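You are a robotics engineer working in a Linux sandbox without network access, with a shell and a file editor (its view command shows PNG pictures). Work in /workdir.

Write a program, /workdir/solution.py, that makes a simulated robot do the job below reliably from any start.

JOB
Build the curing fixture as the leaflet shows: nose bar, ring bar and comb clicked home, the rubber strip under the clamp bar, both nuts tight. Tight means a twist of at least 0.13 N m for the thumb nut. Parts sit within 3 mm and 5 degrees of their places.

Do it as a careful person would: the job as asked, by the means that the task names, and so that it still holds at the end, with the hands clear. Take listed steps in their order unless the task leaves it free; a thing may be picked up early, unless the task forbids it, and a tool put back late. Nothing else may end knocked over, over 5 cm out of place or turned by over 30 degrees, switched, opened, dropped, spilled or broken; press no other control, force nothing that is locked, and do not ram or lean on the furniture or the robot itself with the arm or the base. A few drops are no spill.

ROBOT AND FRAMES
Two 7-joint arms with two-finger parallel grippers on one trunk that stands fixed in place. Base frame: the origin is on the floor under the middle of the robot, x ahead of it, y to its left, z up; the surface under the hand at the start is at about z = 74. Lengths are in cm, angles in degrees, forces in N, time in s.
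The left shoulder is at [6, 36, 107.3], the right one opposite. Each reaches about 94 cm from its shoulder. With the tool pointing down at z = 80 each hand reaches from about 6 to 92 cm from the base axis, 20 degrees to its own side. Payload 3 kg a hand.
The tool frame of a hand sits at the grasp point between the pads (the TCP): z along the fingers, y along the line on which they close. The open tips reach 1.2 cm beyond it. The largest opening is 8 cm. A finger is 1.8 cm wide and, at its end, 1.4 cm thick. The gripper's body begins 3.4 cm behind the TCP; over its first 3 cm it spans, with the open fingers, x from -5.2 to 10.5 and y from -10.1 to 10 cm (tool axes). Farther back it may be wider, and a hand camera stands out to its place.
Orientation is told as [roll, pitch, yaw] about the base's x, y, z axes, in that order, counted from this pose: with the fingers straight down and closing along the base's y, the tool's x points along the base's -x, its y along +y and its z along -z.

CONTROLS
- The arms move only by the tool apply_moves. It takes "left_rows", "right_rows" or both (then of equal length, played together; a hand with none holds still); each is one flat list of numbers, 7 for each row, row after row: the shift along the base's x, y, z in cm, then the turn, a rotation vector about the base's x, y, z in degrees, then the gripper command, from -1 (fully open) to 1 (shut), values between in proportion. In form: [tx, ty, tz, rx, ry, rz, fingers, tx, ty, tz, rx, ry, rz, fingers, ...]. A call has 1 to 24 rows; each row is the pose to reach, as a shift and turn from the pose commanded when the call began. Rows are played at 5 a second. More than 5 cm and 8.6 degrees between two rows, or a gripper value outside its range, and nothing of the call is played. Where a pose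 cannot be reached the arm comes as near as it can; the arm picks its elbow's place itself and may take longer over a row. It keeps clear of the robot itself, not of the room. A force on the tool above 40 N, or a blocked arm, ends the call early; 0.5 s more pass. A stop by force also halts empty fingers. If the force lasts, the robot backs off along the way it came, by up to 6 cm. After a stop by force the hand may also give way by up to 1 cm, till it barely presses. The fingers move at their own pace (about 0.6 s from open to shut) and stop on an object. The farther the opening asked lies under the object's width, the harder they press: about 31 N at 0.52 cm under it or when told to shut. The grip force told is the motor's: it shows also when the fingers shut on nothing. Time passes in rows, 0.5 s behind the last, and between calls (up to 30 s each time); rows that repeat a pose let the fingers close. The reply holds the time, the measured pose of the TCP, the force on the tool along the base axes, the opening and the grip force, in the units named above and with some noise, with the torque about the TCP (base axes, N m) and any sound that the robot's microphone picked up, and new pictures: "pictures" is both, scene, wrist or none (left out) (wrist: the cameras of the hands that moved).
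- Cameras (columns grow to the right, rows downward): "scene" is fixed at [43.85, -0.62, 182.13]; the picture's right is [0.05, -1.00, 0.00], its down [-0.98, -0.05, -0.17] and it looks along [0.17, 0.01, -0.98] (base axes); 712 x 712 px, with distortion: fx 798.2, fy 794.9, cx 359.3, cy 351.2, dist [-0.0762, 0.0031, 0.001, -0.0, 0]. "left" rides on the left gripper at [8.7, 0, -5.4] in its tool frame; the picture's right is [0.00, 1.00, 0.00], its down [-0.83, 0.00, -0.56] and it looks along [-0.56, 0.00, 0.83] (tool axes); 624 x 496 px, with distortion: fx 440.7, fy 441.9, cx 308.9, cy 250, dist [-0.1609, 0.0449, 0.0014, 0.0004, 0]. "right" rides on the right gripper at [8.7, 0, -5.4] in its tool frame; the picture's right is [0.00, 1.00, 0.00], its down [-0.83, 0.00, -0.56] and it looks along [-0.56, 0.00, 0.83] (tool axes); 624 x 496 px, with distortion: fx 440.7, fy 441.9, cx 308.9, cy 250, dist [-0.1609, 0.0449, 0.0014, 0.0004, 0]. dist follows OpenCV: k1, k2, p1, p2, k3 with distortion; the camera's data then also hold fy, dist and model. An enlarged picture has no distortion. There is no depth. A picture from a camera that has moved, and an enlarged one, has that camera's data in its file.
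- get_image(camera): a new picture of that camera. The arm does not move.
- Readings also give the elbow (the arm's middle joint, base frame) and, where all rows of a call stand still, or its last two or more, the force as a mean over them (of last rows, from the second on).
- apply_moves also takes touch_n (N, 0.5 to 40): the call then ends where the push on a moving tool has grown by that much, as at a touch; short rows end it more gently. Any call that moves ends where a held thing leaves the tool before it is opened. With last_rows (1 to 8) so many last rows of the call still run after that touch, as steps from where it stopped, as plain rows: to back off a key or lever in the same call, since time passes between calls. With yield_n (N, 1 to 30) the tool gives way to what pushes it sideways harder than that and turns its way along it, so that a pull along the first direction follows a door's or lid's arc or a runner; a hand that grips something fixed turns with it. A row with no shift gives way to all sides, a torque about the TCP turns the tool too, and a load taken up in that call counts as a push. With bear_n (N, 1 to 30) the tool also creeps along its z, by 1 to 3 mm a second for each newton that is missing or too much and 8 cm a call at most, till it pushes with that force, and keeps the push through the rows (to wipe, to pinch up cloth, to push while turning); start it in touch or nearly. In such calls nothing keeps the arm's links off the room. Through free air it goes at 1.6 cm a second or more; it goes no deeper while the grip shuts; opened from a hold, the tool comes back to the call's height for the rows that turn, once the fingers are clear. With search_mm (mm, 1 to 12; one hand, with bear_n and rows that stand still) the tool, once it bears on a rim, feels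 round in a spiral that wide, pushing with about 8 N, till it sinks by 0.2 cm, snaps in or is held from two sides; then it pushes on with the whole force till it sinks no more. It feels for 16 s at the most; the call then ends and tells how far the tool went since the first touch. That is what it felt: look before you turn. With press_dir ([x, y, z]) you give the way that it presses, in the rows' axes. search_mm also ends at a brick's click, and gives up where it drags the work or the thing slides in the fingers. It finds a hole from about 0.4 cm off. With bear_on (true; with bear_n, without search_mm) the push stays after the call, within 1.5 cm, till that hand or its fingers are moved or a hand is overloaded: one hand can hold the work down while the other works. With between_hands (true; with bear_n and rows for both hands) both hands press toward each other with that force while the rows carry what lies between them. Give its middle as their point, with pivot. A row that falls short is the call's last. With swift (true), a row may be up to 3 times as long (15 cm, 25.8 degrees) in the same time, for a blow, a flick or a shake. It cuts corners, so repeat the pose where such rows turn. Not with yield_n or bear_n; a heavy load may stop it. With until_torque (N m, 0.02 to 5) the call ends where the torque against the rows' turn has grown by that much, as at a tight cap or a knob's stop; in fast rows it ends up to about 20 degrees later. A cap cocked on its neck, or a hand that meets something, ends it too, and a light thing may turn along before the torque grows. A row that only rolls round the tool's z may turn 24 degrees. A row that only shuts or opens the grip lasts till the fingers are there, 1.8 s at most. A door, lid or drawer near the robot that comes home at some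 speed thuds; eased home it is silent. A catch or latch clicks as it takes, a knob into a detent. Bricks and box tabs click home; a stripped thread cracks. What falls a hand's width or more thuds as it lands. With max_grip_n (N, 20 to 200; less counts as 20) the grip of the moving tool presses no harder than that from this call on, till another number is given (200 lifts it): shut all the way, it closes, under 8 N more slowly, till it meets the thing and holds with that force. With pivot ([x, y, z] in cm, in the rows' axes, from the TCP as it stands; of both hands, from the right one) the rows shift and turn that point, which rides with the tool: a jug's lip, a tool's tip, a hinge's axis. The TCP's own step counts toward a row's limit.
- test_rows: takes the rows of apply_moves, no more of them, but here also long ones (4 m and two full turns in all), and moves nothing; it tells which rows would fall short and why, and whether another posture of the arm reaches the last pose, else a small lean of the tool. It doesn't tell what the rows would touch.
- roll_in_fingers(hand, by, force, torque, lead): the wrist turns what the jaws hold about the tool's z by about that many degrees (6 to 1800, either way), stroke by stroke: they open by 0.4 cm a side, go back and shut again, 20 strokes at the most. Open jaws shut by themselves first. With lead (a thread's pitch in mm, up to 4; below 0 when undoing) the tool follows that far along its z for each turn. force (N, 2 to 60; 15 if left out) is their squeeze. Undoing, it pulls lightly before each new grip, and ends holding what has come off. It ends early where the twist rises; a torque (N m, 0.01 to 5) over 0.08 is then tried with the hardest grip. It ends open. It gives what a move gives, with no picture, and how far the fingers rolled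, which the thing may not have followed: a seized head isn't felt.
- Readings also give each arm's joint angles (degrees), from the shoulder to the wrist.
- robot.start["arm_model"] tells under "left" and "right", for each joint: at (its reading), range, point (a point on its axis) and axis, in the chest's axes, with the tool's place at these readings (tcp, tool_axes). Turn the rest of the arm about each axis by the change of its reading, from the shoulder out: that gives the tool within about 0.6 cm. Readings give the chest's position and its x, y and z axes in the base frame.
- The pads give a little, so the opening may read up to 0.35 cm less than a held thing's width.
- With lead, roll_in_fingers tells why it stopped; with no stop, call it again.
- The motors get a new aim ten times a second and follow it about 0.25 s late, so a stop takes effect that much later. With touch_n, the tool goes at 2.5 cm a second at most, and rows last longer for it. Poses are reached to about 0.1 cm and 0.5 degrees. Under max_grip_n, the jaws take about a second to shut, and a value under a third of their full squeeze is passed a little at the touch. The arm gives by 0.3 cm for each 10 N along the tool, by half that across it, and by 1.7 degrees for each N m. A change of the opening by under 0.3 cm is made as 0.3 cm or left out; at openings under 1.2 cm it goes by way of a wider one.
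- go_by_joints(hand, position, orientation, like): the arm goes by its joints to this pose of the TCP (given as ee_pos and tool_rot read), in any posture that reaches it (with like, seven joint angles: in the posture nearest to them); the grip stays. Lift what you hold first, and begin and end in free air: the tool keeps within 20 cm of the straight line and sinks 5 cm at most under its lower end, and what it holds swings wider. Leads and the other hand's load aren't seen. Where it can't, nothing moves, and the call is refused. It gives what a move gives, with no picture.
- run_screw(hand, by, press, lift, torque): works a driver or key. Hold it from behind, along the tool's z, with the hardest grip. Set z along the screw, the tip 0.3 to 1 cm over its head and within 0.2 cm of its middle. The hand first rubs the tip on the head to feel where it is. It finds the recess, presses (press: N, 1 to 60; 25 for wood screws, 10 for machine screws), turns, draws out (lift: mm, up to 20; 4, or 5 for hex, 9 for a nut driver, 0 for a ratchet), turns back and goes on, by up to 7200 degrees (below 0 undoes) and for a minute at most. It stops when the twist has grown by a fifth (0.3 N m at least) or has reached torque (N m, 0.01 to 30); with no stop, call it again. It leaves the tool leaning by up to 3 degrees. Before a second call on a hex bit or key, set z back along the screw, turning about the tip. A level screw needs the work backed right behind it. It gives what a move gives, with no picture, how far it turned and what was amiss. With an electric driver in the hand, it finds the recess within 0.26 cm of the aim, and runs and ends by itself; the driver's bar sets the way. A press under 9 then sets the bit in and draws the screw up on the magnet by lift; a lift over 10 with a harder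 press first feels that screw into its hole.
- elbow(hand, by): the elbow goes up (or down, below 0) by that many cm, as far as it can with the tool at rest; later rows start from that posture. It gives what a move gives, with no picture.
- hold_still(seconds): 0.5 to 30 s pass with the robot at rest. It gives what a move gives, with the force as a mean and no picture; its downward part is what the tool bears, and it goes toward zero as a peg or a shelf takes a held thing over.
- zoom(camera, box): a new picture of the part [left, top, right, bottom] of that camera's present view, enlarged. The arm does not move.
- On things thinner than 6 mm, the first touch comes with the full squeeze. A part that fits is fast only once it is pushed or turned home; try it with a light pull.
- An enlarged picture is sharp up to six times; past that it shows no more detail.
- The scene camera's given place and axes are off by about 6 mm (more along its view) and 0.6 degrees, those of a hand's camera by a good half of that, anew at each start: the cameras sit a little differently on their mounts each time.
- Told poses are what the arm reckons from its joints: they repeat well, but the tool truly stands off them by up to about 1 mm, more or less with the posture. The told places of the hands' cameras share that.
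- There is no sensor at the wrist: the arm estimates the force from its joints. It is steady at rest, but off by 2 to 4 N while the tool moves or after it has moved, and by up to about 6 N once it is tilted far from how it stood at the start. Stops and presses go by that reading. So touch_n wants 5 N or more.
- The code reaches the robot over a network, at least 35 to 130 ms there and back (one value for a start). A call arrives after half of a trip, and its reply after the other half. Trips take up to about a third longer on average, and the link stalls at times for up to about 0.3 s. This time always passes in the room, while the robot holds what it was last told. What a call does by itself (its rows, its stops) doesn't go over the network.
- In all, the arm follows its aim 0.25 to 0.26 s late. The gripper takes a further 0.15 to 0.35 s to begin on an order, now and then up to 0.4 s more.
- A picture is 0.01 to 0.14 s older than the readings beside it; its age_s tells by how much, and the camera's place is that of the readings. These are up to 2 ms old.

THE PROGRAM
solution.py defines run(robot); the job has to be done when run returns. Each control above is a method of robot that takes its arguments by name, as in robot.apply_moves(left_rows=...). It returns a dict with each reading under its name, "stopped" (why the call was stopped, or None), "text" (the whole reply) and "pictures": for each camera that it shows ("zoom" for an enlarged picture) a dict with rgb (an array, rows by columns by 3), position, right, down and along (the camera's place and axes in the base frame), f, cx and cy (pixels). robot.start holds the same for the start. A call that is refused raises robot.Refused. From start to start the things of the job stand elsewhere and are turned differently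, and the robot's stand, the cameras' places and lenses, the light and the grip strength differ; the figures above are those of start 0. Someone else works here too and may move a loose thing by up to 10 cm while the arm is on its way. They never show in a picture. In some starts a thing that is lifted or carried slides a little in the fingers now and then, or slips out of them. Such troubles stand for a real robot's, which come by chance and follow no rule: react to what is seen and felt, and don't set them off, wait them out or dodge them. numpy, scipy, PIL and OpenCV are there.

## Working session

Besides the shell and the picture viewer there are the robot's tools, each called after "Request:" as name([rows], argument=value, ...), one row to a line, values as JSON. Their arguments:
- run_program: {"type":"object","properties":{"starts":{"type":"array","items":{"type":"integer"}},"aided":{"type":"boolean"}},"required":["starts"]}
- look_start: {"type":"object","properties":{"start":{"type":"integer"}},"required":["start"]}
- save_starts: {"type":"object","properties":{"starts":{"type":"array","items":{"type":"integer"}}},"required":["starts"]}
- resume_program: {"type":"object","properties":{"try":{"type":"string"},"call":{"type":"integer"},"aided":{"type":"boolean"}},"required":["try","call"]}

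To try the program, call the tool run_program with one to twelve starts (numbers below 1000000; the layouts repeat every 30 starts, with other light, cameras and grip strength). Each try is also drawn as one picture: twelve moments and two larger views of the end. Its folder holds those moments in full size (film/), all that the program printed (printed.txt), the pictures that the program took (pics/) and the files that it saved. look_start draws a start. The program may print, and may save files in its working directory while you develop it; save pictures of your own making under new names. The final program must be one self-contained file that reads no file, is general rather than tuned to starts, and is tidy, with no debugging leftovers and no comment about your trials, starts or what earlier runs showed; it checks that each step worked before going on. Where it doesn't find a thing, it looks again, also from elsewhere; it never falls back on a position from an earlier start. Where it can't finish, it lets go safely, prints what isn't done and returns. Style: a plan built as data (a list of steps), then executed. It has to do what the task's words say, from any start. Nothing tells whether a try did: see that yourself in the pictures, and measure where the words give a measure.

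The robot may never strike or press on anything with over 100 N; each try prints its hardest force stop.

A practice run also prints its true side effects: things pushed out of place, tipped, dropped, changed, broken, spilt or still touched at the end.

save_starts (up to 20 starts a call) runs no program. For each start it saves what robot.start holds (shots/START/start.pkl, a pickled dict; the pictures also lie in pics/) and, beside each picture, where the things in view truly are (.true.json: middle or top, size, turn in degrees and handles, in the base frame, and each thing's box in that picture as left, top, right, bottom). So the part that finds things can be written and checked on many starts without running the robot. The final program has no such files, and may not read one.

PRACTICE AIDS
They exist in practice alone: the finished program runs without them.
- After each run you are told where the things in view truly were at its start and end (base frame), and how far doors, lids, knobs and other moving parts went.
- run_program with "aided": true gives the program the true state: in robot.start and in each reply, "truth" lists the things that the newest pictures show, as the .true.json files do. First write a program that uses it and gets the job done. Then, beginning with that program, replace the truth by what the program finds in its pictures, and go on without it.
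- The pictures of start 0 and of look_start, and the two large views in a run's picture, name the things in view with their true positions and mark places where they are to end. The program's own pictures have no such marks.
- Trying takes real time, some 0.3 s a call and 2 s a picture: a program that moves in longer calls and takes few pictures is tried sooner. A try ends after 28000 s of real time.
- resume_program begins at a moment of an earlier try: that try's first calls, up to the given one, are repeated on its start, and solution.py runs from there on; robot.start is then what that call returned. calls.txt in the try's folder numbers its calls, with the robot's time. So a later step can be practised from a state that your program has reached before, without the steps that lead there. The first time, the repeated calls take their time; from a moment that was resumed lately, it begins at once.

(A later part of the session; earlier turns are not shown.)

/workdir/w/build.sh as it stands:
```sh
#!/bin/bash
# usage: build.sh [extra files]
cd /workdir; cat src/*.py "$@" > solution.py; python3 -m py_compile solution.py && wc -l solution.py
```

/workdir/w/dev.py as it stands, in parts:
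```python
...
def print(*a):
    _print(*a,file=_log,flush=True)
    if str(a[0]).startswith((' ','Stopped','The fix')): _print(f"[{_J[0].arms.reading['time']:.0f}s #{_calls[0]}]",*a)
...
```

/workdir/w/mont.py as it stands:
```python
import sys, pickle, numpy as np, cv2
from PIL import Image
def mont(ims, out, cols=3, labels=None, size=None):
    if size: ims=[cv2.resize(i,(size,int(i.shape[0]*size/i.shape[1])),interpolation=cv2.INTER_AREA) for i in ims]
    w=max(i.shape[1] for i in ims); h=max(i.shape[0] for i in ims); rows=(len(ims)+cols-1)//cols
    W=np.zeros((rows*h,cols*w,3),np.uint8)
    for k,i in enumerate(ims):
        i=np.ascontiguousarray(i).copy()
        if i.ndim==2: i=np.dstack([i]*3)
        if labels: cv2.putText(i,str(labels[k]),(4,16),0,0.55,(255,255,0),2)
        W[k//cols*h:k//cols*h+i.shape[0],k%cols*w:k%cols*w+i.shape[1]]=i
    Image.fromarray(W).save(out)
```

Request:
run_program(starts=[240,241,242,243,244,245,246,247,248,249])

```text
start 240: the program ran to its end; ended at 1195 s after 606 calls; force stops 0; side effects: none; picture: runs/046_start240/film.png
truly, at the start (base frame, cm): fixture plate middle [59.3, -13.7, 76.6], turned 55.0 degrees; rubber strip middle [64.2, 25.1, 74.4], turned 156.0 degrees; clamp bar middle [79.9, 23.3, 74.4], turned 138.0 degrees; slotted nose bar middle [86.0, -29.1, 74.4], turned 24.0 degrees; brass ring bar middle [57.2, 10.6, 74.4], turned 30.0 degrees; cord comb middle [68.6, 7.0, 74.5], turned -160.0 degrees; thumb nut middle [77.1, -1.9, 74.7], turned 120.0 degrees; thumb nut middle [68.2, -0.2, 74.7], turned 86.0 degrees; blue connector middle [74.0, 43.0, 77.2], turned -90.0 degrees; beige connector middle [74.0, 46.2, 77.2], turned -90.0 degrees; blue connector middle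 [74.0, 49.4, 77.2], turned -90.0 degrees; teal connector middle [74.0, 52.6, 77.2], turned -90.0 degrees; connector rack middle [74.0, 51.0, 74.8], turned -90.0 degrees; leaflet middle [99.0, 8.3, 87.3], turned -88.0 degrees
truly, at the end (base frame, cm): fixture plate middle [49.6, -4.5, 76.6], turned -12.0 degrees; rubber strip middle [48.5, -9.1, 77.1], turned -12.0 degrees; clamp bar middle [48.6, -9.1, 77.9], turned -13.0 degrees; slotted nose bar middle [50.6, 0.2, 77.2], turned -12.0 degrees; brass ring bar middle [49.9, -2.9, 77.2], turned 168.0 degrees; cord comb middle [49.3, -5.8, 77.7], turned 168.0 degrees; thumb nut middle [52.7, -10.0, 79.0], turned -94.0 degrees; thumb nut middle [44.5, -8.2, 79.0], turned -74.0 degrees; blue connector middle [74.0, 43.0, 77.2], turned -90.0 degrees; beige connector middle [74.0, 46.2, 77.2], turned -90.0 degrees; blue connector middle [74.0, 49.4, 77.2], turned -90.0 degrees; connector rack middle [74.0, 51.0, 74.8], turned -90.0 degrees
find the plate and the parts
stand the plate where both hands reach it
check the left camera against the plate
check the right camera against the plate
lay the nose bar on its pins
click the nose bar home
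lay the ring bar on its pins
click the ring bar home
stand the comb in its pocket
click the comb home
lay the rubber strip over the studs
lay the clamp bar on the strip
set the first nut on its stud
run the first nut down
set the second nut on its stud
run the second nut down
tighten the first nut
tighten the second nut
try the first nut again
make sure that all catches still hold
take the hands clear
The fixture is built.

start 241: the program ran to its end; ended at 1069 s after 525 calls; force stops 0; side effects: none; picture: runs/046_start241/film.png
truly, at the start (base frame, cm): fixture plate middle [50.5, -3.4, 76.6], turned -170.0 degrees; rubber strip middle [55.1, 11.7, 74.4], turned -110.0 degrees; clamp bar middle [62.2, 30.2, 74.4], turned -60.0 degrees; slotted nose bar middle [40.4, -17.4, 74.4], turned 145.0 degrees; brass ring bar middle [66.8, 21.8, 74.4], turned -177.0 degrees; cord comb middle [57.5, -23.4, 74.5], turned -135.0 degrees; thumb nut middle [64.2, 4.0, 74.7], turned -137.0 degrees; thumb nut middle [62.4, -0.4, 74.7], turned 53.0 degrees; blue connector middle [59.0, 43.0, 77.2], turned -90.0 degrees; beige connector middle [59.0, 46.2, 77.2], turned -90.0 degrees; blue connector middle [59.0, 49.4, 77.2], turned -90.0 degrees; teal connector middle [59.0, 52.6, 77.2], turned -90.0 degrees; connector rack middle [59.0, 51.0, 74.8], turned -90.0 degrees; beige connector middle [59.0, 55.8, 77.2], turned -90.0 degrees; leaflet middle [85.1, -1.2, 87.3], turned -84.0 degrees; teal connector middle [59.0, 59.0, 77.2], turned -90.0 degrees
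truly, at the end (base frame, cm): fixture plate middle [50.6, -3.5, 76.6], turned -173.0 degrees; rubber strip middle [50.1, 1.2, 77.1], turned -173.0 degrees; clamp bar middle [50.1, 1.2, 77.9], turned -173.0 degrees; slotted nose bar middle [51.1, -8.2, 77.2], turned 7.0 degrees; brass ring bar middle [50.8, -5.1, 77.2], turned 7.0 degrees; cord comb middle [50.4, -2.1, 77.7], turned -174.0 degrees; thumb nut middle [54.2, 1.7, 79.0], turned 174.0 degrees; thumb nut middle [45.9, 0.7, 79.0], turned -145.0 degrees; blue connector middle [59.0, 43.0, 77.2], turned -90.0 degrees; connector rack middle [59.0, 51.0, 74.8], turned -90.0 degrees
find the plate and the parts
stand the plate where both hands reach it
check the left camera against the plate
check the right camera against the plate
lay the nose bar on its pins
click the nose bar home
lay the ring bar on its pins
click the ring bar home
stand the comb in its pocket
click the comb home
lay the rubber strip over the studs
lay the clamp bar on the strip
  the clamp bar slipped out of the left hand
set the first nut on its stud
run the first nut down
set the second nut on its stud
run the second nut down
tighten the first nut
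tighten the second nut
try the first nut again
make sure that all catches still hold
take the hands clear
The fixture is built.

start 242: the program ran to its end; ended at 1189 s after 605 calls; force stops 0; side effects: none; picture: runs/046_start242/film.png
truly, at the start (base frame, cm): fixture plate middle [51.1, 32.0, 76.6], turned 67.0 degrees; rubber strip middle [62.8, 19.1, 74.4], turned 14.0 degrees; clamp bar middle [50.9, 3.7, 74.4], turned 57.0 degrees; slotted nose bar middle [71.4, -21.5, 74.4], turned -165.0 degrees; brass ring bar middle [49.8, 13.8, 74.4], turned -157.0 degrees; cord comb middle [60.0, -6.9, 74.5], turned -55.0 degrees; thumb nut middle [61.8, 29.9, 74.7], turned 119.0 degrees; thumb nut middle [67.7, 7.6, 74.7], turned -28.0 degrees; leaflet middle [82.9, 10.8, 87.3], turned -89.0 degrees; blue connector middle [59.0, 48.0, 77.2], turned -90.0 degrees; beige connector middle [59.0, 51.2, 77.2], turned -90.0 degrees; blue connector middle [59.0, 54.4, 77.2], turned -90.0 degrees; teal connector middle [59.0, 57.6, 77.2], turned -90.0 degrees; connector rack middle [59.0, 56.0, 74.8], turned -90.0 degrees; beige connector middle [59.0, 60.8, 77.2], turned -90.0 degrees; teal connector middle [59.0, 64.0, 77.2], turned -90.0 degrees
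truly, at the end (base frame, cm): fixture plate middle [46.2, -3.6, 76.6], turned -179.0 degrees; rubber strip middle [46.0, 1.1, 77.1], turned 2.0 degrees; clamp bar middle [46.0, 1.1, 77.9], turned 2.0 degrees; slotted nose bar middle [46.3, -8.4, 77.2], turned -179.0 degrees; brass ring bar middle [46.2, -5.2, 77.2], turned -179.0 degrees; cord comb middle [46.1, -2.2, 77.7], turned -179.0 degrees; thumb nut middle [50.2, 1.2, 79.0], turned 79.0 degrees; thumb nut middle [41.8, 1.0, 79.0], turned 91.0 degrees; blue connector middle [59.0, 48.0, 77.2], turned -90.0 degrees; connector rack middle [59.0, 56.0, 74.8], turned -90.0 degrees; leaflet middle [82.9, 10.8, 87.3], turned -89.0 degrees
find the plate and the parts
stand the plate where both hands reach it
  the plate slipped out of the left hand
check the left camera against the plate
check the right camera against the plate
lay the nose bar on its pins
  the nose bar slipped out of the right hand
click the nose bar home
lay the ring bar on its pins
click the ring bar home
stand the comb in its pocket
  the comb slipped out of the left hand
click the comb home
lay the rubber strip over the studs
lay the clamp bar on the strip
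set the first nut on its stud
run the first nut down
set the second nut on its stud
run the second nut down
tighten the first nut
tighten the second nut
try the first nut again
make sure that all catches still hold
take the hands clear
The fixture is built.

start 243: the program ran to its end; ended at 1338 s after 654 calls; force stops 1, the hardest at 40 N; side effects: none; picture: runs/046_start243/film.png
truly, at the start (base frame, cm): fixture plate middle [65.6, -0.8, 76.6], turned 103.0 degrees; rubber strip middle [43.9, 7.8, 74.4], turned 62.0 degrees; clamp bar middle [63.3, 16.4, 74.4], turned 81.0 degrees; slotted nose bar middle [55.1, -29.3, 74.4], turned -75.0 degrees; brass ring bar middle [50.6, -2.3, 74.4], turned 13.0 degrees; cord comb middle [41.9, -10.0, 74.5], turned 134.0 degrees; thumb nut middle [56.0, -15.6, 74.7], turned 85.0 degrees; thumb nut middle [59.5, -10.4, 74.7], turned 15.0 degrees; blue connector middle [64.0, 38.0, 77.2], turned -90.0 degrees; beige connector middle [64.0, 41.2, 77.2], turned -90.0 degrees; blue connector middle [64.0, 44.4, 77.2], turned -90.0 degrees; teal connector middle [64.0, 47.6, 77.2], turned -90.0 degrees; connector rack middle [64.0, 46.0, 74.8], turned -90.0 degrees; holder knob middle [73.5, 50.0, 75.4], turned -90.0 degrees
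truly, at the end (base frame, cm): fixture plate middle [46.8, 11.0, 76.6], turned 176.0 degrees; rubber strip middle [47.1, 15.7, 77.1], turned 176.0 degrees; clamp bar middle [47.1, 15.7, 77.9], turned 176.0 degrees; slotted nose bar middle [46.4, 6.2, 77.2], turned 176.0 degrees; brass ring bar middle [46.7, 9.4, 77.2], turned 176.0 degrees; cord comb middle [46.9, 12.4, 77.7], turned 176.0 degrees; thumb nut middle [51.3, 15.4, 79.0], turned -7.0 degrees; thumb nut middle [42.9, 16.0, 79.0], turned 2.0 degrees; blue connector middle [64.0, 38.0, 77.2], turned -90.0 degrees; connector rack middle [64.0, 46.0, 74.8], turned -90.0 degrees
find the plate and the parts
stand the plate where both hands reach it
check the left camera against the plate
check the right camera against the plate
lay the nose bar on its pins
click the nose bar home
lay the ring bar on its pins
click the ring bar home
stand the comb in its pocket
click the comb home
lay the rubber strip over the studs
lay the clamp bar on the strip
set the first nut on its stud
  the thumb nut slipped out of the right hand
  the thumb nut slipped out of the right hand
  the left hand shut to 0.0 cm on a part of 1.9 cm
run the first nut down
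set the second nut on its stud
run the second nut down
tighten the first nut
tighten the second nut
try the first nut again
make sure that all catches still hold
take the hands clear
The fixture is built.

start 244: the program ran to its end; ended at 1225 s after 602 calls; force stops 0; side effects: none; picture: runs/046_start244/film.png
truly, at the start (base frame, cm): fixture plate middle [56.5, 3.5, 76.6], turned -145.0 degrees; rubber strip middle [74.8, 0.3, 74.4], turned -13.0 degrees; clamp bar middle [65.0, -9.4, 74.4], turned -19.0 degrees; slotted nose bar middle [55.3, -17.3, 74.4], turned -106.0 degrees; brass ring bar middle [77.6, -19.7, 74.4], turned -42.0 degrees; cord comb middle [61.6, -32.6, 74.5], turned 13.0 degrees; thumb nut middle [62.8, -17.3, 74.7], turned -87.0 degrees; thumb nut middle [66.9, -21.3, 74.7], turned 100.0 degrees; blue connector middle [69.0, 33.0, 77.2], turned -90.0 degrees; beige connector middle [69.0, 36.2, 77.2], turned -90.0 degrees; blue connector middle [69.0, 39.4, 77.2], turned -90.0 degrees; teal connector middle [69.0, 42.6, 77.2], turned -90.0 degrees; connector rack middle [69.0, 41.0, 74.8], turned -90.0 degrees; beige connector middle [69.0, 45.8, 77.2], turned -90.0 degrees; holder knob middle [78.5, 45.0, 75.4], turned -90.0 degrees
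truly, at the end (base frame, cm): fixture plate middle [47.1, 0.7, 76.6], turned -12.0 degrees; rubber strip middle [46.1, -3.9, 77.1], turned -12.0 degrees; clamp bar middle [46.1, -3.9, 77.9], turned -12.0 degrees; slotted nose bar middle [48.0, 5.4, 77.2], turned 168.0 degrees; brass ring bar middle [47.4, 2.3, 77.2], turned 168.0 degrees; cord comb middle [46.8, -0.6, 77.7], turned -12.0 degrees; thumb nut middle [42.0, -3.0, 79.0], turned -65.0 degrees; thumb nut middle [50.2, -4.7, 79.0], turned -93.0 degrees; beige connector middle [69.0, 36.2, 77.2], turned -90.0 degrees; blue connector middle [69.0, 39.4, 77.2], turned -90.0 degrees; blue connector middle [69.0, 33.0, 77.2], turned -90.0 degrees; teal connector middle [69.0, 42.6, 77.2], turned -90.0 degrees; connector rack middle [69.0, 41.0, 74.8], turned -90.0 degrees
find the plate and the parts
stand the plate where both hands reach it
check the left camera against the plate
check the right camera against the plate
lay the nose bar on its pins
click the nose bar home
lay the ring bar on its pins
click the ring bar home
stand the comb in its pocket
  the comb slipped out of the right hand
click the comb home
lay the rubber strip over the studs
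lay the clamp bar on the strip
set the first nut on its stud
run the first nut down
set the second nut on its stud
  the right hand shut to 0.0 cm on a part of 1.9 cm
  the thumb nut slipped out of the right hand
  the thumb nut slipped out of the right hand
run the second nut down
tighten the first nut
tighten the second nut
try the first nut again
make sure that all catches still hold
take the hands clear
The fixture is built.

start 245: the program ran to its end; ended at 1110 s after 567 calls; force stops 0; side effects: none; picture: runs/046_start245/film.png
truly, at the start (base frame, cm): fixture plate middle [62.2, -34.1, 76.6], turned 157.0 degrees; rubber strip middle [75.0, -18.3, 74.4], turned 110.0 degrees; clamp bar middle [57.3, -16.8, 74.4], turned 111.0 degrees; slotted nose bar middle [82.9, -25.5, 74.4], turned 103.0 degrees; brass ring bar middle [75.2, 6.7, 74.4], turned 20.0 degrees; cord comb middle [78.4, -6.0, 74.5], turned 80.0 degrees; thumb nut middle [70.4, -6.1, 74.7], turned 40.0 degrees; thumb nut middle [77.7, -32.6, 74.7], turned 134.0 degrees
truly, at the end (base frame, cm): fixture plate middle [49.4, 0.8, 76.6], turned -179.0 degrees; rubber strip middle [49.5, 5.5, 77.1], turned 0.0 degrees; clamp bar middle [49.4, 5.5, 77.9], turned 0.0 degrees; slotted nose bar middle [49.5, -4.0, 77.2], turned 1.0 degrees; brass ring bar middle [49.5, -0.8, 77.2], turned 1.0 degrees; cord comb middle [49.4, 2.2, 77.7], turned 1.0 degrees; thumb nut middle [53.6, 5.6, 79.0], turned -85.0 degrees; thumb nut middle [45.2, 5.4, 79.0], turned 71.0 degrees; blue connector middle [74.0, 34.4, 77.2], turned -90.0 degrees; beige connector middle [74.0, 31.2, 77.2], turned -90.0 degrees; blue connector middle [74.0, 28.0, 77.2], turned -90.0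 degrees; connector rack middle [74.0, 36.0, 74.8], turned -90.0 degrees
find the plate and the parts
stand the plate where both hands reach it
check the left camera against the plate
check the right camera against the plate
lay the nose bar on its pins
click the nose bar home
lay the ring bar on its pins
click the ring bar home
stand the comb in its pocket
click the comb home
lay the rubber strip over the studs
lay the clamp bar on the strip
set the first nut on its stud
run the first nut down
set the second nut on its stud
run the second nut down
tighten the first nut
tighten the second nut
try the first nut again
make sure that all catches still hold
take the hands clear
The fixture is built.

start 246: the program ran to its end; ended at 1133 s after 575 calls; force stops 0; side effects: none; picture: runs/046_start246/film.png
truly, at the start (base frame, cm): fixture plate middle [63.2, -1.1, 76.6], turned -136.0 degrees; rubber strip middle [45.4, 21.6, 74.4], turned 71.0 degrees; clamp bar middle [60.3, 13.4, 74.4], turned -6.0 degrees; slotted nose bar middle [64.4, -17.4, 74.4], turned 27.0 degrees; brass ring bar middle [40.2, 1.3, 74.4], turned -139.0 degrees; cord comb middle [48.9, 3.7, 74.5], turned -97.0 degrees; thumb nut middle [48.2, -23.5, 74.7], turned 88.0 degrees; thumb nut middle [49.5, -17.7, 74.7], turned 88.0 degrees; leaflet middle [86.9, -0.9, 87.3], turned -86.0 degrees; blue connector middle [59.0, 38.0, 77.2], turned -90.0 degrees; beige connector middle [59.0, 41.2, 77.2], turned -90.0 degrees; blue connector middle [59.0, 44.4, 77.2], turned -90.0 degrees
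truly, at the end (base frame, cm): fixture plate middle [56.1, -0.9, 76.6], turned 178.0 degrees; rubber strip middle [56.3, 3.7, 77.1], turned 178.0 degrees; clamp bar middle [56.3, 3.7, 77.9], turned -3.0 degrees; slotted nose bar middle [55.9, -5.7, 77.2], turned -2.0 degrees; brass ring bar middle [56.1, -2.5, 77.2], turned -2.0 degrees; cord comb middle [56.2, 0.5, 77.7], turned 178.0 degrees; thumb nut middle [60.5, 3.6, 79.0], turned -24.0 degrees; thumb nut middle [52.1, 3.9, 79.0], turned -12.0 degrees; blue connector middle [59.0, 38.0, 77.2], turned -90.0 degrees; beige connector middle [59.0, 41.2, 77.2], turned -90.0 degrees; blue connector middle [59.0, 44.4, 77.2], turned -90.0 degrees; connector rack middle [59.0, 46.0, 74.8], turned -90.0 degrees
find the plate and the parts
stand the plate where both hands reach it
  the plate slipped out of the right hand
check the left camera against the plate
check the right camera against the plate
lay the nose bar on its pins
click the nose bar home
lay the ring bar on its pins
click the ring bar home
stand the comb in its pocket
click the comb home
lay the rubber strip over the studs
lay the clamp bar on the strip
set the first nut on its stud
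run the first nut down
set the second nut on its stud
run the second nut down
tighten the first nut
tighten the second nut
try the first nut again
make sure that all catches still hold
take the hands clear
The fixture is built.

start 247: the program ran to its end; ended at 1215 s after 611 calls; force stops 0; side effects: none; picture: runs/046_start247/film.png
truly, at the start (base frame, cm): fixture plate middle [60.4, 2.3, 76.6], turned 178.0 degrees; rubber strip middle [62.6, 31.0, 74.4], turned 21.0 degrees; clamp bar middle [46.1, 10.4, 74.4], turned -14.0 degrees; slotted nose bar middle [56.9, -25.1, 74.4], turned 115.0 degrees; brass ring bar middle [69.2, 13.7, 74.4], turned -102.0 degrees; cord comb middle [38.0, 2.1, 74.5], turned -37.0 degrees; thumb nut middle [58.1, -13.7, 74.7], turned 147.0 degrees; thumb nut middle [52.0, -11.3, 74.7], turned -93.0 degrees; blue connector middle [59.0, 48.0, 77.2], turned -90.0 degrees; beige connector middle [59.0, 51.2, 77.2], turned -90.0 degrees; blue connector middle [59.0, 54.4, 77.2], turned -90.0 degrees; leaflet middle [85.4, 1.2, 87.3], turned -95.0 degrees; teal connector middle [59.0, 57.6, 77.2], turned -90.0 degrees; connector rack middle [59.0, 56.0, 74.8], turned -90.0 degrees; beige connector middle [59.0, 60.8, 77.2], turned -90.0 degrees
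truly, at the end (base frame, cm): fixture plate middle [53.5, -1.6, 76.6], turned 178.0 degrees; rubber strip middle [53.7, 3.1, 77.1], turned -3.0 degrees; clamp bar middle [53.7, 3.1, 77.9], turned 178.0 degrees; slotted nose bar middle [53.3, -6.4, 77.2], turned -2.0 degrees; brass ring bar middle [53.5, -3.2, 77.2], turned -2.0 degrees; cord comb middle [53.6, -0.2, 77.7], turned 178.0 degrees; thumb nut middle [49.5, 3.2, 79.0], turned 42.0 degrees; thumb nut middle [57.9, 2.9, 79.0], turned 152.0 degrees; blue connector middle [59.0, 48.0, 77.2], turned -90.0 degrees; beige connector middle [59.0, 51.2, 77.2], turned -90.0 degrees; blue connector middle [59.0, 54.4, 77.2], turned -90.0 degrees; teal connector middle [59.0, 57.6, 77.2], turned -90.0 degrees; connector rack middle [59.0, 56.0, 74.8], turned -90.0 degrees; beige connector middle [59.0, 60.8, 77.2], turned -90.0 degrees; holder knob middle [68.5, 60.0, 75.4], turned -90.0 degrees
find the plate and the parts
stand the plate where both hands reach it
check the left camera against the plate
check the right camera against the plate
lay the nose bar on its pins
click the nose bar home
lay the ring bar on its pins
click the ring bar home
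stand the comb in its pocket
  the comb does not go in
click the comb home
lay the rubber strip over the studs
lay the clamp bar on the strip
set the first nut on its stud
run the first nut down
set the second nut on its stud
run the second nut down
tighten the first nut
tighten the second nut
try the first nut again
make sure that all catches still hold
take the hands clear
The fixture is built.

start 248: the program ran to its end; ended at 1169 s after 592 calls; force stops 0; side effects: none; picture: runs/046_start248/film.png
truly, at the start (base frame, cm): fixture plate middle [58.8, -1.9, 76.6], turned 156.0 degrees; rubber strip middle [59.9, 17.7, 74.4], turned -51.0 degrees; clamp bar middle [81.8, 5.4, 74.4], turned 79.0 degrees; slotted nose bar middle [75.0, -4.2, 74.4], turned 167.0 degrees; brass ring bar middle [76.9, 20.6, 74.4], turned -23.0 degrees; cord comb middle [76.7, -16.7, 74.5], turned 3.0 degrees; thumb nut middle [75.7, 5.0, 74.7], turned -9.0 degrees; thumb nut middle [70.2, 11.6, 74.7], turned -52.0 degrees; blue connector middle [74.0, 43.0, 77.2], turned -90.0 degrees; beige connector middle [74.0, 46.2, 77.2], turned -90.0 degrees; blue connector middle [74.0, 49.4, 77.2], turned -90.0 degrees; teal connector middle [74.0, 52.6, 77.2], turned -90.0 degrees; connector rack middle [74.0, 51.0, 74.8], turned -90.0 degrees; beige connector middle [74.0, 55.8, 77.2], turned -90.0 degrees; teal connector middle [74.0, 59.0, 77.2], turned -90.0 degrees
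truly, at the end (base frame, cm): fixture plate middle [50.0, -0.7, 76.6], turned 178.0 degrees; rubber strip middle [50.2, 4.0, 77.1], turned -1.0 degrees; clamp bar middle [50.1, 3.9, 77.9], turned 178.0 degrees; slotted nose bar middle [49.9, -5.5, 77.2], turned 178.0 degrees; brass ring bar middle [50.0, -2.3, 77.2], turned -2.0 degrees; cord comb middle [50.1, 0.7, 77.7], turned -2.0 degrees; thumb nut middle [45.9, 4.1, 79.0], turned 67.0 degrees; thumb nut middle [54.3, 3.9, 79.0], turned -147.0 degrees; blue connector middle [74.0, 43.0, 77.2], turned -90.0 degrees; beige connector middle [74.0, 46.2, 77.2], turned -90.0 degrees; blue connector middle [74.0, 49.4, 77.2], turned -90.0 degrees; teal connector middle [74.0, 52.6, 77.2], turned -90.0 degrees; connector rack middle [74.0, 51.0, 74.8], turned -90.0 degrees; beige connector middle [74.0, 55.8, 77.2], turned -90.0 degrees; teal connector middle [74.0, 59.0, 77.2], turned -90.0 degrees; holder knob middle [83.5, 55.0, 75.4], turned -90.0 degrees
find the plate and the parts
stand the plate where both hands reach it
check the left camera against the plate
check the right camera against the plate
lay the nose bar on its pins
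click the nose bar home
lay the ring bar on its pins
click the ring bar home
stand the comb in its pocket
click the comb home
lay the rubber strip over the studs
lay the clamp bar on the strip
set the first nut on its stud
run the first nut down
set the second nut on its stud
run the second nut down
tighten the first nut
tighten the second nut
try the first nut again
make sure that all catches still hold
take the hands clear
The fixture is built.

start 249: the program ran to its end; ended at 1175 s after 591 calls; force stops 0; side effects: none; picture: runs/046_start249/film.png
truly, at the start (base frame, cm): fixture plate middle [73.7, 0.9, 76.6], turned -111.0 degrees; rubber strip middle [71.7, 18.7, 74.4], turned 136.0 degrees; clamp bar middle [66.7, -13.7, 74.4], turned -14.0 degrees; slotted nose bar middle [54.7, 3.6, 74.4], turned -72.0 degrees; brass ring bar middle [61.6, 3.7, 74.4], turned -86.0 degrees; cord comb middle [76.5, -24.9, 74.5], turned -171.0 degrees; thumb nut middle [88.5, -23.0, 74.7], turned 20.0 degrees; thumb nut middle [64.3, -18.4, 74.7], turned 87.0 degrees; blue connector middle [74.0, 43.0, 77.2], turned -90.0 degrees
truly, at the end (base frame, cm): fixture plate middle [50.0, -8.6, 76.6], turned -180.0 degrees; rubber strip middle [49.9, -3.9, 77.1], turned -180.0 degrees; clamp bar middle [49.9, -3.9, 77.9], turned -180.0 degrees; slotted nose bar middle [50.0, -13.4, 77.2], turned -180.0 degrees; brass ring bar middle [50.0, -10.2, 77.2], turned -180.0 degrees; cord comb middle [50.0, -7.2, 77.7], turned -180.0 degrees; thumb nut middle [45.8, -3.9, 79.0], turned -100.0 degrees; thumb nut middle [54.2, -3.9, 79.0], turned -64.0 degrees; blue connector middle [74.0, 43.0, 77.2], turned -90.0 degrees; beige connector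 middle [74.0, 46.2, 77.2], turned -90.0 degrees; blue connector middle [74.0, 49.4, 77.2], turned -90.0 degrees; teal connector middle [74.0, 52.6, 77.2], turned -90.0 degrees; connector rack middle [74.0, 51.0, 74.8], turned -90.0 degrees; holder knob middle [83.5, 55.0, 75.4], turned -90.0 degrees
find the plate and the parts
stand the plate where both hands reach it
  the nose bar slipped out of the left hand
check the left camera against the plate
check the right camera against the plate
lay the nose bar on its pins
click the nose bar home
lay the ring bar on its pins
click the ring bar home
stand the comb in its pocket
click the comb home
lay the rubber strip over the studs
lay the clamp bar on the strip
set the first nut on its stud
run the first nut down
set the second nut on its stud
run the second nut down
tighten the first nut
tighten the second nut
try the first nut again
make sure that all catches still hold
take the hands clear
The fixture is built.
```

View /workdir/runs/046_start243/film.png

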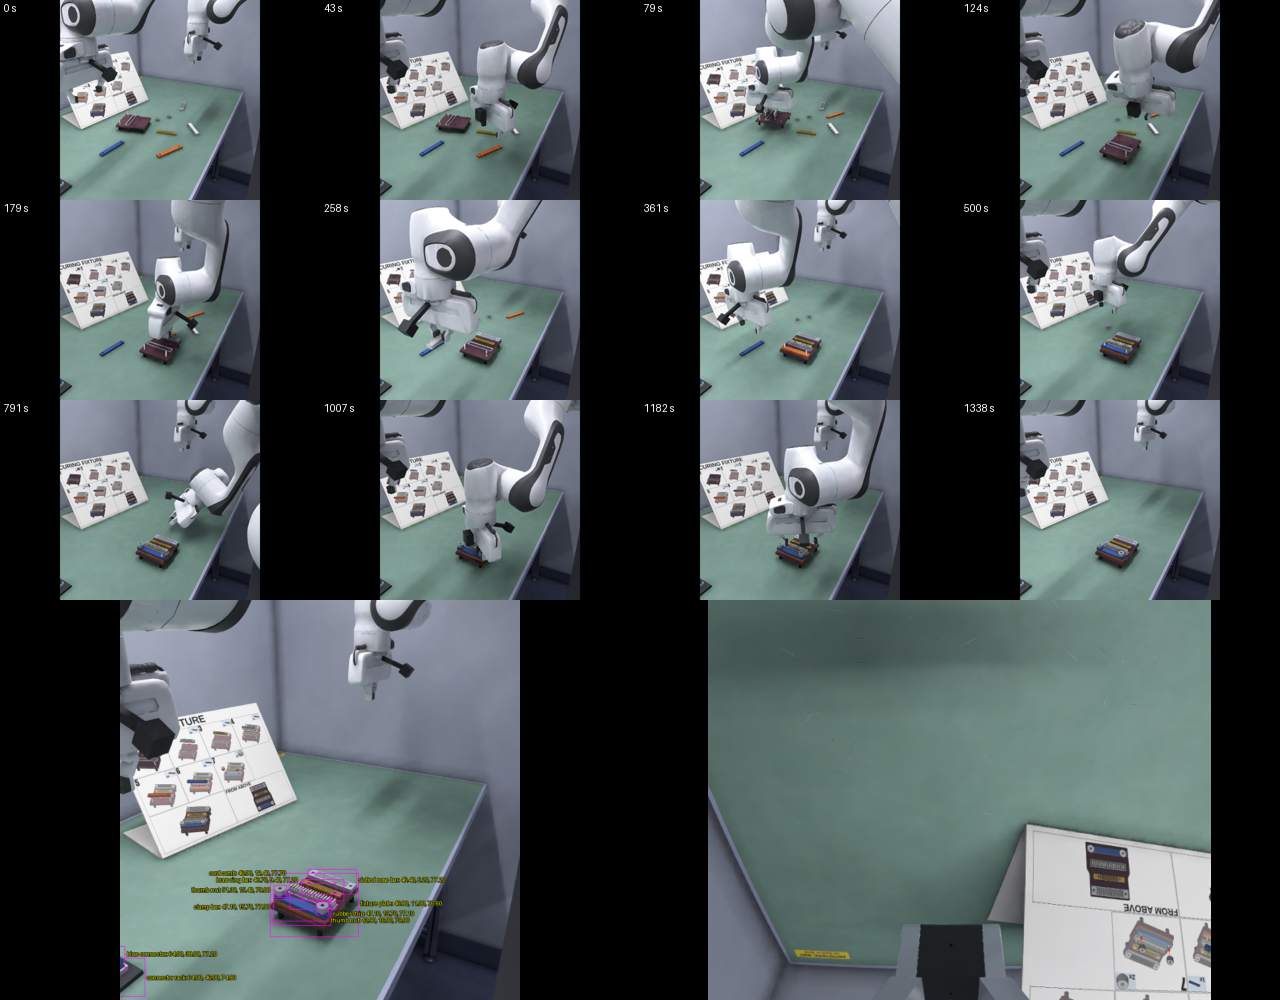

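```bash
cd /workdir/runs; ls 046_start243 046_start243/film | head -40; head -c 600 046_start243/calls.txt; echo; grep -n -i "force\|stop" 046_start243/calls.txt | cut -c1-260 | head -30; cat ../w/show.py
```

```text
046_start243:
calls.txt
film
film.png
pics
printed.txt
solution.py

046_start243/film:
00_0s.png
01_43s.png
02_79s.png
03_124s.png
04_179s.png
05_258s.png
06_361s.png
07_500s.png
08_791s.png
09_1007s.png
10_1182s.png
11_1338s.png
1 2.2 s apply_moves
2 4.2 s apply_moves
3 4.3 s get_image
4 4.6 s zoom
5 5.3 s zoom
6 6.0 s zoom
7 7.0 s zoom
8 10.0 s apply_moves
9 10.0 s get_image
10 10.3 s zoom
11 13.5 s apply_moves
12 13.6 s get_image
13 13.8 s zoom
14 19.6 s apply_moves
15 23.1 s apply_moves
16 23.1 s get_image
17 23.4 s zoom
18 28.4 s apply_moves
19 28.5 s get_image
20 28.9 s zoom
21 32.5 s zoom
22 35.9 s apply_moves
23 36.0 s get_image
24 38.7 s apply_moves
25 38.8 s get_image
26 43.0 s apply_moves
27 43.0 s zoom
28 44.6 s apply_moves
29 46.4 s apply_moves
30 47.1 s apply_moves
31 48.6 s apply_moves
32 48.7 s get_imag
import sys,glob; sys.path.insert(0,'w')
from mont import *
fs=[f for a in sys.argv[3:] for f in sorted(glob.glob(a))]
mont([np.array(Image.open(f).convert('RGB')) for f in fs],'w/a.png',int(sys.argv[1]),[f.split('/')[-1][:-4] for f in fs],size=int(sys.argv[2]))
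```

```bash
cd /workdir; w/build.sh w/dev.py
```

```text
2170 solution.py
```

Request:
run_program(starts=[243,247])

```text
start 243: the program ran to its end; ended at 1243 s after 657 calls; force stops 0; side effects: none; picture: runs/047_start243/film.png
truly, at the start (base frame, cm): fixture plate middle [65.6, -0.8, 76.6], turned 103.0 degrees; rubber strip middle [43.9, 7.8, 74.4], turned 62.0 degrees; clamp bar middle [63.3, 16.4, 74.4], turned 81.0 degrees; slotted nose bar middle [55.1, -29.3, 74.4], turned -75.0 degrees; brass ring bar middle [50.6, -2.3, 74.4], turned 13.0 degrees; cord comb middle [41.9, -10.0, 74.5], turned 134.0 degrees; thumb nut middle [56.0, -15.6, 74.7], turned 85.0 degrees; thumb nut middle [59.5, -10.4, 74.7], turned 15.0 degrees; blue connector middle [64.0, 38.0, 77.2], turned -90.0 degrees; beige connector middle [64.0, 41.2, 77.2], turned -90.0 degrees; blue connector middle [64.0, 44.4, 77.2], turned -90.0 degrees; teal connector middle [64.0, 47.6, 77.2], turned -90.0 degrees; connector rack middle [64.0, 46.0, 74.8], turned -90.0 degrees; holder knob middle [73.5, 50.0, 75.4], turned -90.0 degrees
truly, at the end (base frame, cm): fixture plate middle [47.1, 9.0, 76.6], turned 176.0 degrees; rubber strip middle [47.4, 13.7, 77.1], turned 176.0 degrees; clamp bar middle [47.3, 13.7, 77.9], turned 176.0 degrees; slotted nose bar middle [46.7, 4.2, 77.2], turned 176.0 degrees; brass ring bar middle [46.9, 7.4, 77.2], turned 176.0 degrees; cord comb middle [47.2, 10.4, 77.7], turned 176.0 degrees; thumb nut middle [43.2, 14.0, 79.0], turned -7.0 degrees; thumb nut middle [51.6, 13.4, 79.0], turned -132.0 degrees; blue connector middle [64.0, 38.0, 77.2], turned -90.0 degrees; connector rack middle [64.0, 46.0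, 74.8], turned -90.0 degrees
[44s #33]   the right hand shut to 0.0 cm on a part of 1.6 cm
[102s #74]   the plate slipped out of the left hand
[188s #121]   the nose bar slipped out of the right hand
[272s #176]   the ring bar slipped out of the right hand
[698s #400]   the thumb nut slipped out of the right hand
[1243s #657] The fixture is built.

start 247: the program ran to its end; ended at 1045 s after 514 calls; force stops 1, the hardest at 40 N; side effects: none; picture: runs/047_start247/film.png
truly, at the start (base frame, cm): fixture plate middle [60.4, 2.3, 76.6], turned 178.0 degrees; rubber strip middle [62.6, 31.0, 74.4], turned 21.0 degrees; clamp bar middle [46.1, 10.4, 74.4], turned -14.0 degrees; slotted nose bar middle [56.9, -25.1, 74.4], turned 115.0 degrees; brass ring bar middle [69.2, 13.7, 74.4], turned -102.0 degrees; cord comb middle [38.0, 2.1, 74.5], turned -37.0 degrees; thumb nut middle [58.1, -13.7, 74.7], turned 147.0 degrees; thumb nut middle [52.0, -11.3, 74.7], turned -93.0 degrees; blue connector middle [59.0, 48.0, 77.2], turned -90.0 degrees; beige connector middle [59.0, 51.2, 77.2], turned -90.0 degrees; blue connector middle [59.0, 54.4, 77.2], turned -90.0 degrees; leaflet middle [85.4, 1.2, 87.3], turned -95.0 degrees; teal connector middle [59.0, 57.6, 77.2], turned -90.0 degrees; connector rack middle [59.0, 56.0, 74.8], turned -90.0 degrees; beige connector middle [59.0, 60.8, 77.2], turned -90.0 degrees
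truly, at the end (base frame, cm): fixture plate middle [54.6, -1.1, 76.6], turned 179.0 degrees; rubber strip middle [54.7, 3.6, 77.1], turned -1.0 degrees; clamp bar middle [54.7, 3.6, 77.9], turned 179.0 degrees; slotted nose bar middle [54.5, -5.9, 77.2], turned -1.0 degrees; brass ring bar middle [54.6, -2.7, 77.2], turned -1.0 degrees; cord comb middle [54.7, 0.3, 77.7], turned 179.0 degrees; thumb nut middle [59.0, 3.5, 79.0], turned 23.0 degrees; thumb nut middle [50.6, 3.7, 79.0], turned -178.0 degrees; blue connector middle [59.0, 48.0, 77.2], turned -90.0 degrees; beige connector middle [59.0, 51.2, 77.2], turned -90.0 degrees; blue connector middle [59.0, 54.4, 77.2], turned -90.0 degrees; teal connector middle [59.0, 57.6, 77.2], turned -90.0 degrees; connector rack middle [59.0, 56.0, 74.8], turned -90.0 degrees; beige connector middle [59.0, 60.8, 77.2], turned -90.0 degrees; holder knob middle [68.5, 60.0, 75.4], turned -90.0 degrees
[57s #38]   the left arm was stopped: stopped in row 1 (left hand): the force on the tool passed its limit at 40 N (the readings are from after the stop); the commanded pose is now the measured one
[158s #99]  push ring bar ('ring bar', array([-5.86,  1.29]), 'left', '(68.26,13.84,74.45 h77.6)', '(62.40,15.13,74.45 h77.6)')
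[1045s #514] The fixture is built.
```

```bash
cd /workdir/runs/047_start247; cp /workdir/w/solution_v4.py /workdir/solution.py; grep -n "#2[0-9]\]\|#3[0-9]\]\|#4[0-9]\]\|#5[0-9]\]" log.txt | cut -c1-260; sed -n 28,45p calls.txt; ls *.jpg | head -5
```

```text
14:  [26s #20] note nose bar 0 0.88 (57.17,-25.53,74.45 h115.0) True
15:  [26s #20] look_over 78 -34
16:  [31s #22] look_over 78 -10
17:  [35s #24] step ended 
19:  [35s #24] site (54.00,-0.60,76.70 h0.0) []
20:  [35s #24] approach plate  left [   0.     -1.4     1.35   -0.     -0.   -180.  ] open 3.16 74 55.6
21:  [42s #27] sight plate 0 0.89 (59.99,2.28,76.70 h178.0) moved [ 0.79 -0.27 -0.21] o001
22:  [50s #34] take left plate w 1.69 pose [  0.08  -1.45  -1.35   0.    -0.   179.72] seen-pose [ 0.03 -0.    0.06 -0.04  0.07  0.  ] False [0.42, 0.22, 0.42] roll 0 stripes 0.0
23:  [52s #35] put_down left plate (53.91,0.85,78.05 h-179.7)
24:  [57s #38] apply_moves left {} pos [53.89, 0.77, 78.01] F [0.5, -0.1, 0.5] w 3.1   stopped in row 1 (left hand): the force on the tool passed its limit at 40 N (the readings
26:  [62s #40] look_over 64 -14
27:  [65s #43] note plate 0 0.86 (54.37,-0.97,76.70 h-180.0) True
28:  [65s #43] site (54.00,-0.60,76.70 h0.0) []
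29:  [65s #43] step ended 
31:  [87s #53] mount left [ 0.1   0.26 -0.73 -0.37  0.03 -0.13] (54.29,-0.66,76.70 h-179.9)
32:  [87s #53] step ended 
28 44.7 s apply_moves
29 46.5 s apply_moves
30 47.3 s apply_moves
31 48.1 s apply_moves
32 48.9 s apply_moves
33 50.4 s apply_moves
34 50.5 s get_image
35 51.7 s apply_moves
36 53.3 s apply_moves
37 55.7 s apply_moves
38 56.8 s apply_moves
39 58.0 s apply_moves
40 61.6 s apply_moves
41 64.9 s apply_moves
42 65.0 s get_image
43 65.2 s zoom
44 70.6 s apply_moves
45 74.1 s apply_moves
o001_plate.jpg
o002_nose.jpg
o003_load.jpg
o004_plate.jpg
o005_load.jpg
```

```bash
cd /workdir/runs; for f in 02[7-9]*/log.txt 03*/log.txt 04*/log.txt; do grep -B3 "apply_moves.*passed its limit\|roll_in.*passed its limit" $f | cut -c1-200 | sed "s|^|${f%/log.txt} |"; done | head -70; sed -n 1,12p 047_start247/log.txt | cut -c1-200 >/dev/null
```

```text
033_start101   [806s #384] step ended 
033_start101 tighten the first nut
033_start101   [819s #388] sight plate 0 0.78 (44.93,-3.25,76.70 h-174.4) moved [-0.16  0.08  0.28] o055
033_start101   [822s #390] apply_moves right {'bear_n': 12, 'bear_on': True, 'press_dir': [0, 0, -1]} pos [42.25, -8.65, 79.12] F [2.1, -2.1, 0.3] w 0.0   stopped in row 2 (right hand): the force on the tool passe
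033_start73   [1005s #500] step ended 
033_start73 try the first nut again
033_start73   [1014s #503] sight plate 0 0.76 (42.90,11.85,76.70 h177.6) moved [-0.11 -0.06  0.08] o058
033_start73   [1016s #505] apply_moves right {'bear_n': 12, 'bear_on': True, 'press_dir': [0, 0, -1]} pos [39.4, 6.89, 79.11] F [-1.3, 0.2, 1.9] w 0.37   stopped in row 2 (right hand): the force on the tool passe
034_start138   [32s #25] site (56.60,0.00,76.70 h0.0) []
034_start138   [32s #25] approach plate  left [  0.    -1.4    1.35   0.    -0.   180.  ] open 3.16 -43 55.2
034_start138   [40s #28] sight plate 0 0.87 (59.28,5.00,76.70 h61.9) moved [0.58 0.27 0.43] o001
034_start138   [48s #34] apply_moves left {} pos [60.58, 4.34, 78.06] F [0.7, 0.1, 1.3] w 1.68   stopped in row 1 (left hand): the force on the tool passed its limit at 40 N (the readings
037_start166  push thumb nut ('plate', array([0.66, 9.98]), 'right', '(46.56,-8.04,76.70 h-3.8)', '(47.22,1.94,76.70 h-3.8)')
037_start166   [1476s #734] approach plate  right [ 0.  -7.7  0.7  0.  -0.  90. ] open 0.0 14 37.2
037_start166   [1491s #736] sight plate 0 0.74 (46.55,-7.96,76.70 h-3.9) moved [-0.01  0.07 -0.09] o061
037_start166   [1498s #740] apply_moves right {'touch_n': 12} pos [46.24, -13.65, 77.42] F [0.9, -0.7, 1.5] w 0.98   stopped in row 6 (right hand): the force on the tool passed its limit at 40 N (the reading
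039_start154   [213s #134] POSTURE left [-23.4, 47.5, 39.1, 107.7, -7.1, 38.7, -97.5] [33.39, 42.22, 123.9] [64.98, 16.74, 79.56]
039_start154   flip [64.8, 16.4, 74.9] tilt 90 yaw 160.0 [73.6, 76.1] 12
039_start154   flip w 1.7 1.7 False 0.04768247206065723
039_start154   [244s #155] apply_moves left {} pos [64.97, 16.91, 75.53] F [1.5, -0.5, -0.1] w 3.3   stopped in row 1 (left hand): the force on the tool passed its limit at 40 N (the readings
047_start247   [42s #27] sight plate 0 0.89 (59.99,2.28,76.70 h178.0) moved [ 0.79 -0.27 -0.21] o001
047_start247   [50s #34] take left plate w 1.69 pose [  0.08  -1.45  -1.35   0.    -0.   179.72] seen-pose [ 0.03 -0.    0.06 -0.04  0.07  0.  ] False [0.42, 0.22, 0.42] roll 0 stripes 0.0
047_start247   [52s #35] put_down left plate (53.91,0.85,78.05 h-179.7)
047_start247   [57s #38] apply_moves left {} pos [53.89, 0.77, 78.01] F [0.5, -0.1, 0.5] w 3.1   stopped in row 1 (left hand): the force on the tool passed its limit at 40 N (the readings
```

```bash
cd /workdir; cat > solution.py <<'EOF'
def run(robot):
    r = robot.start
    show = lambda r: print(r["time"], r["left_ee_pos"], r["left_tool_rot"], r["left_force"], r["left_wrist_torque"], r["left_width"], r["left_grasp_force"], r.get("stopped"))
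    show(r)
    r = robot.zoom(camera="left", box=[150, 150, 470, 470])
    r = robot.apply_moves(left_rows=[0, 0, 0, 0, 0, 0, 1 - 3.09 / 4] * 3, pictures="wrist")
    show(r)
    r = robot.hold_still(seconds=1)
    show(r)
EOF
```

```text
(no output)
```

Request:
resume_program(try="047_start247", call=37)

```text
start 247: the program ran to its end; ended at 60 s after 3 calls; force stops 0; side effects: none; picture: runs/048_start247/film.png
truly, at the start (base frame, cm): fixture plate middle [60.4, 2.3, 76.6], turned 178.0 degrees; rubber strip middle [62.6, 31.0, 74.4], turned 21.0 degrees; clamp bar middle [46.1, 10.4, 74.4], turned -14.0 degrees; slotted nose bar middle [56.9, -25.1, 74.4], turned 115.0 degrees; brass ring bar middle [69.2, 13.7, 74.4], turned -102.0 degrees; cord comb middle [38.0, 2.1, 74.5], turned -37.0 degrees; thumb nut middle [58.1, -13.7, 74.7], turned 147.0 degrees; thumb nut middle [52.0, -11.3, 74.7], turned -93.0 degrees; blue connector middle [59.0, 48.0, 77.2], turned -90.0 degrees; beige connector middle [59.0, 51.2, 77.2], turned -90.0 degrees; blue connector middle [59.0, 54.4, 77.2], turned -90.0 degrees; leaflet middle [85.4, 1.2, 87.3], turned -95.0 degrees; teal connector middle [59.0, 57.6, 77.2], turned -90.0 degrees; connector rack middle [59.0, 56.0, 74.8], turned -90.0 degrees; beige connector middle [59.0, 60.8, 77.2], turned -90.0 degrees
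truly, at the end (base frame, cm): fixture plate middle [54.3, -0.7, 76.6], turned 180.0 degrees; clamp bar middle [46.1, 10.4, 74.4], turned -14.0 degrees; slotted nose bar middle [56.9, -25.1, 74.4], turned 115.0 degrees; brass ring bar middle [69.2, 13.7, 74.4], turned -102.0 degrees; cord comb middle [38.0, 2.1, 74.5], turned -37.0 degrees; thumb nut middle [58.1, -13.7, 74.7], turned 147.0 degrees; thumb nut middle [52.0, -11.3, 74.7], turned -93.0 degrees; leaflet middle [85.4, 1.2, 87.3], turned -95.0 degrees
55.7 [53.92, 0.72, 78.03] [0.2, 0.0, -0.1] [1.6, -0.6, 2.3] [0.2, 0.23, 0.26] 1.69 35.9 None
58.4 [53.91, 0.72, 78.03] [0.1, 0.0, 0.0] [1.4, -0.4, 0.7] [0.04, 0.11, 0.23] 3.1 0.1 None
60.0 [53.91, 0.72, 78.03] [0.1, 0.0, 0.0] [1.4, -0.5, 0.8] [0.04, 0.12, 0.22] 3.1 0.0 None
```

```bash
cd /workdir; w/build.sh; md5sum solution.py w/solution_v4.py
```

```text
2070 solution.py
2158c3f7f6751f38835a358d9ea78f98  solution.py
2158c3f7f6751f38835a358d9ea78f98  w/solution_v4.py
```

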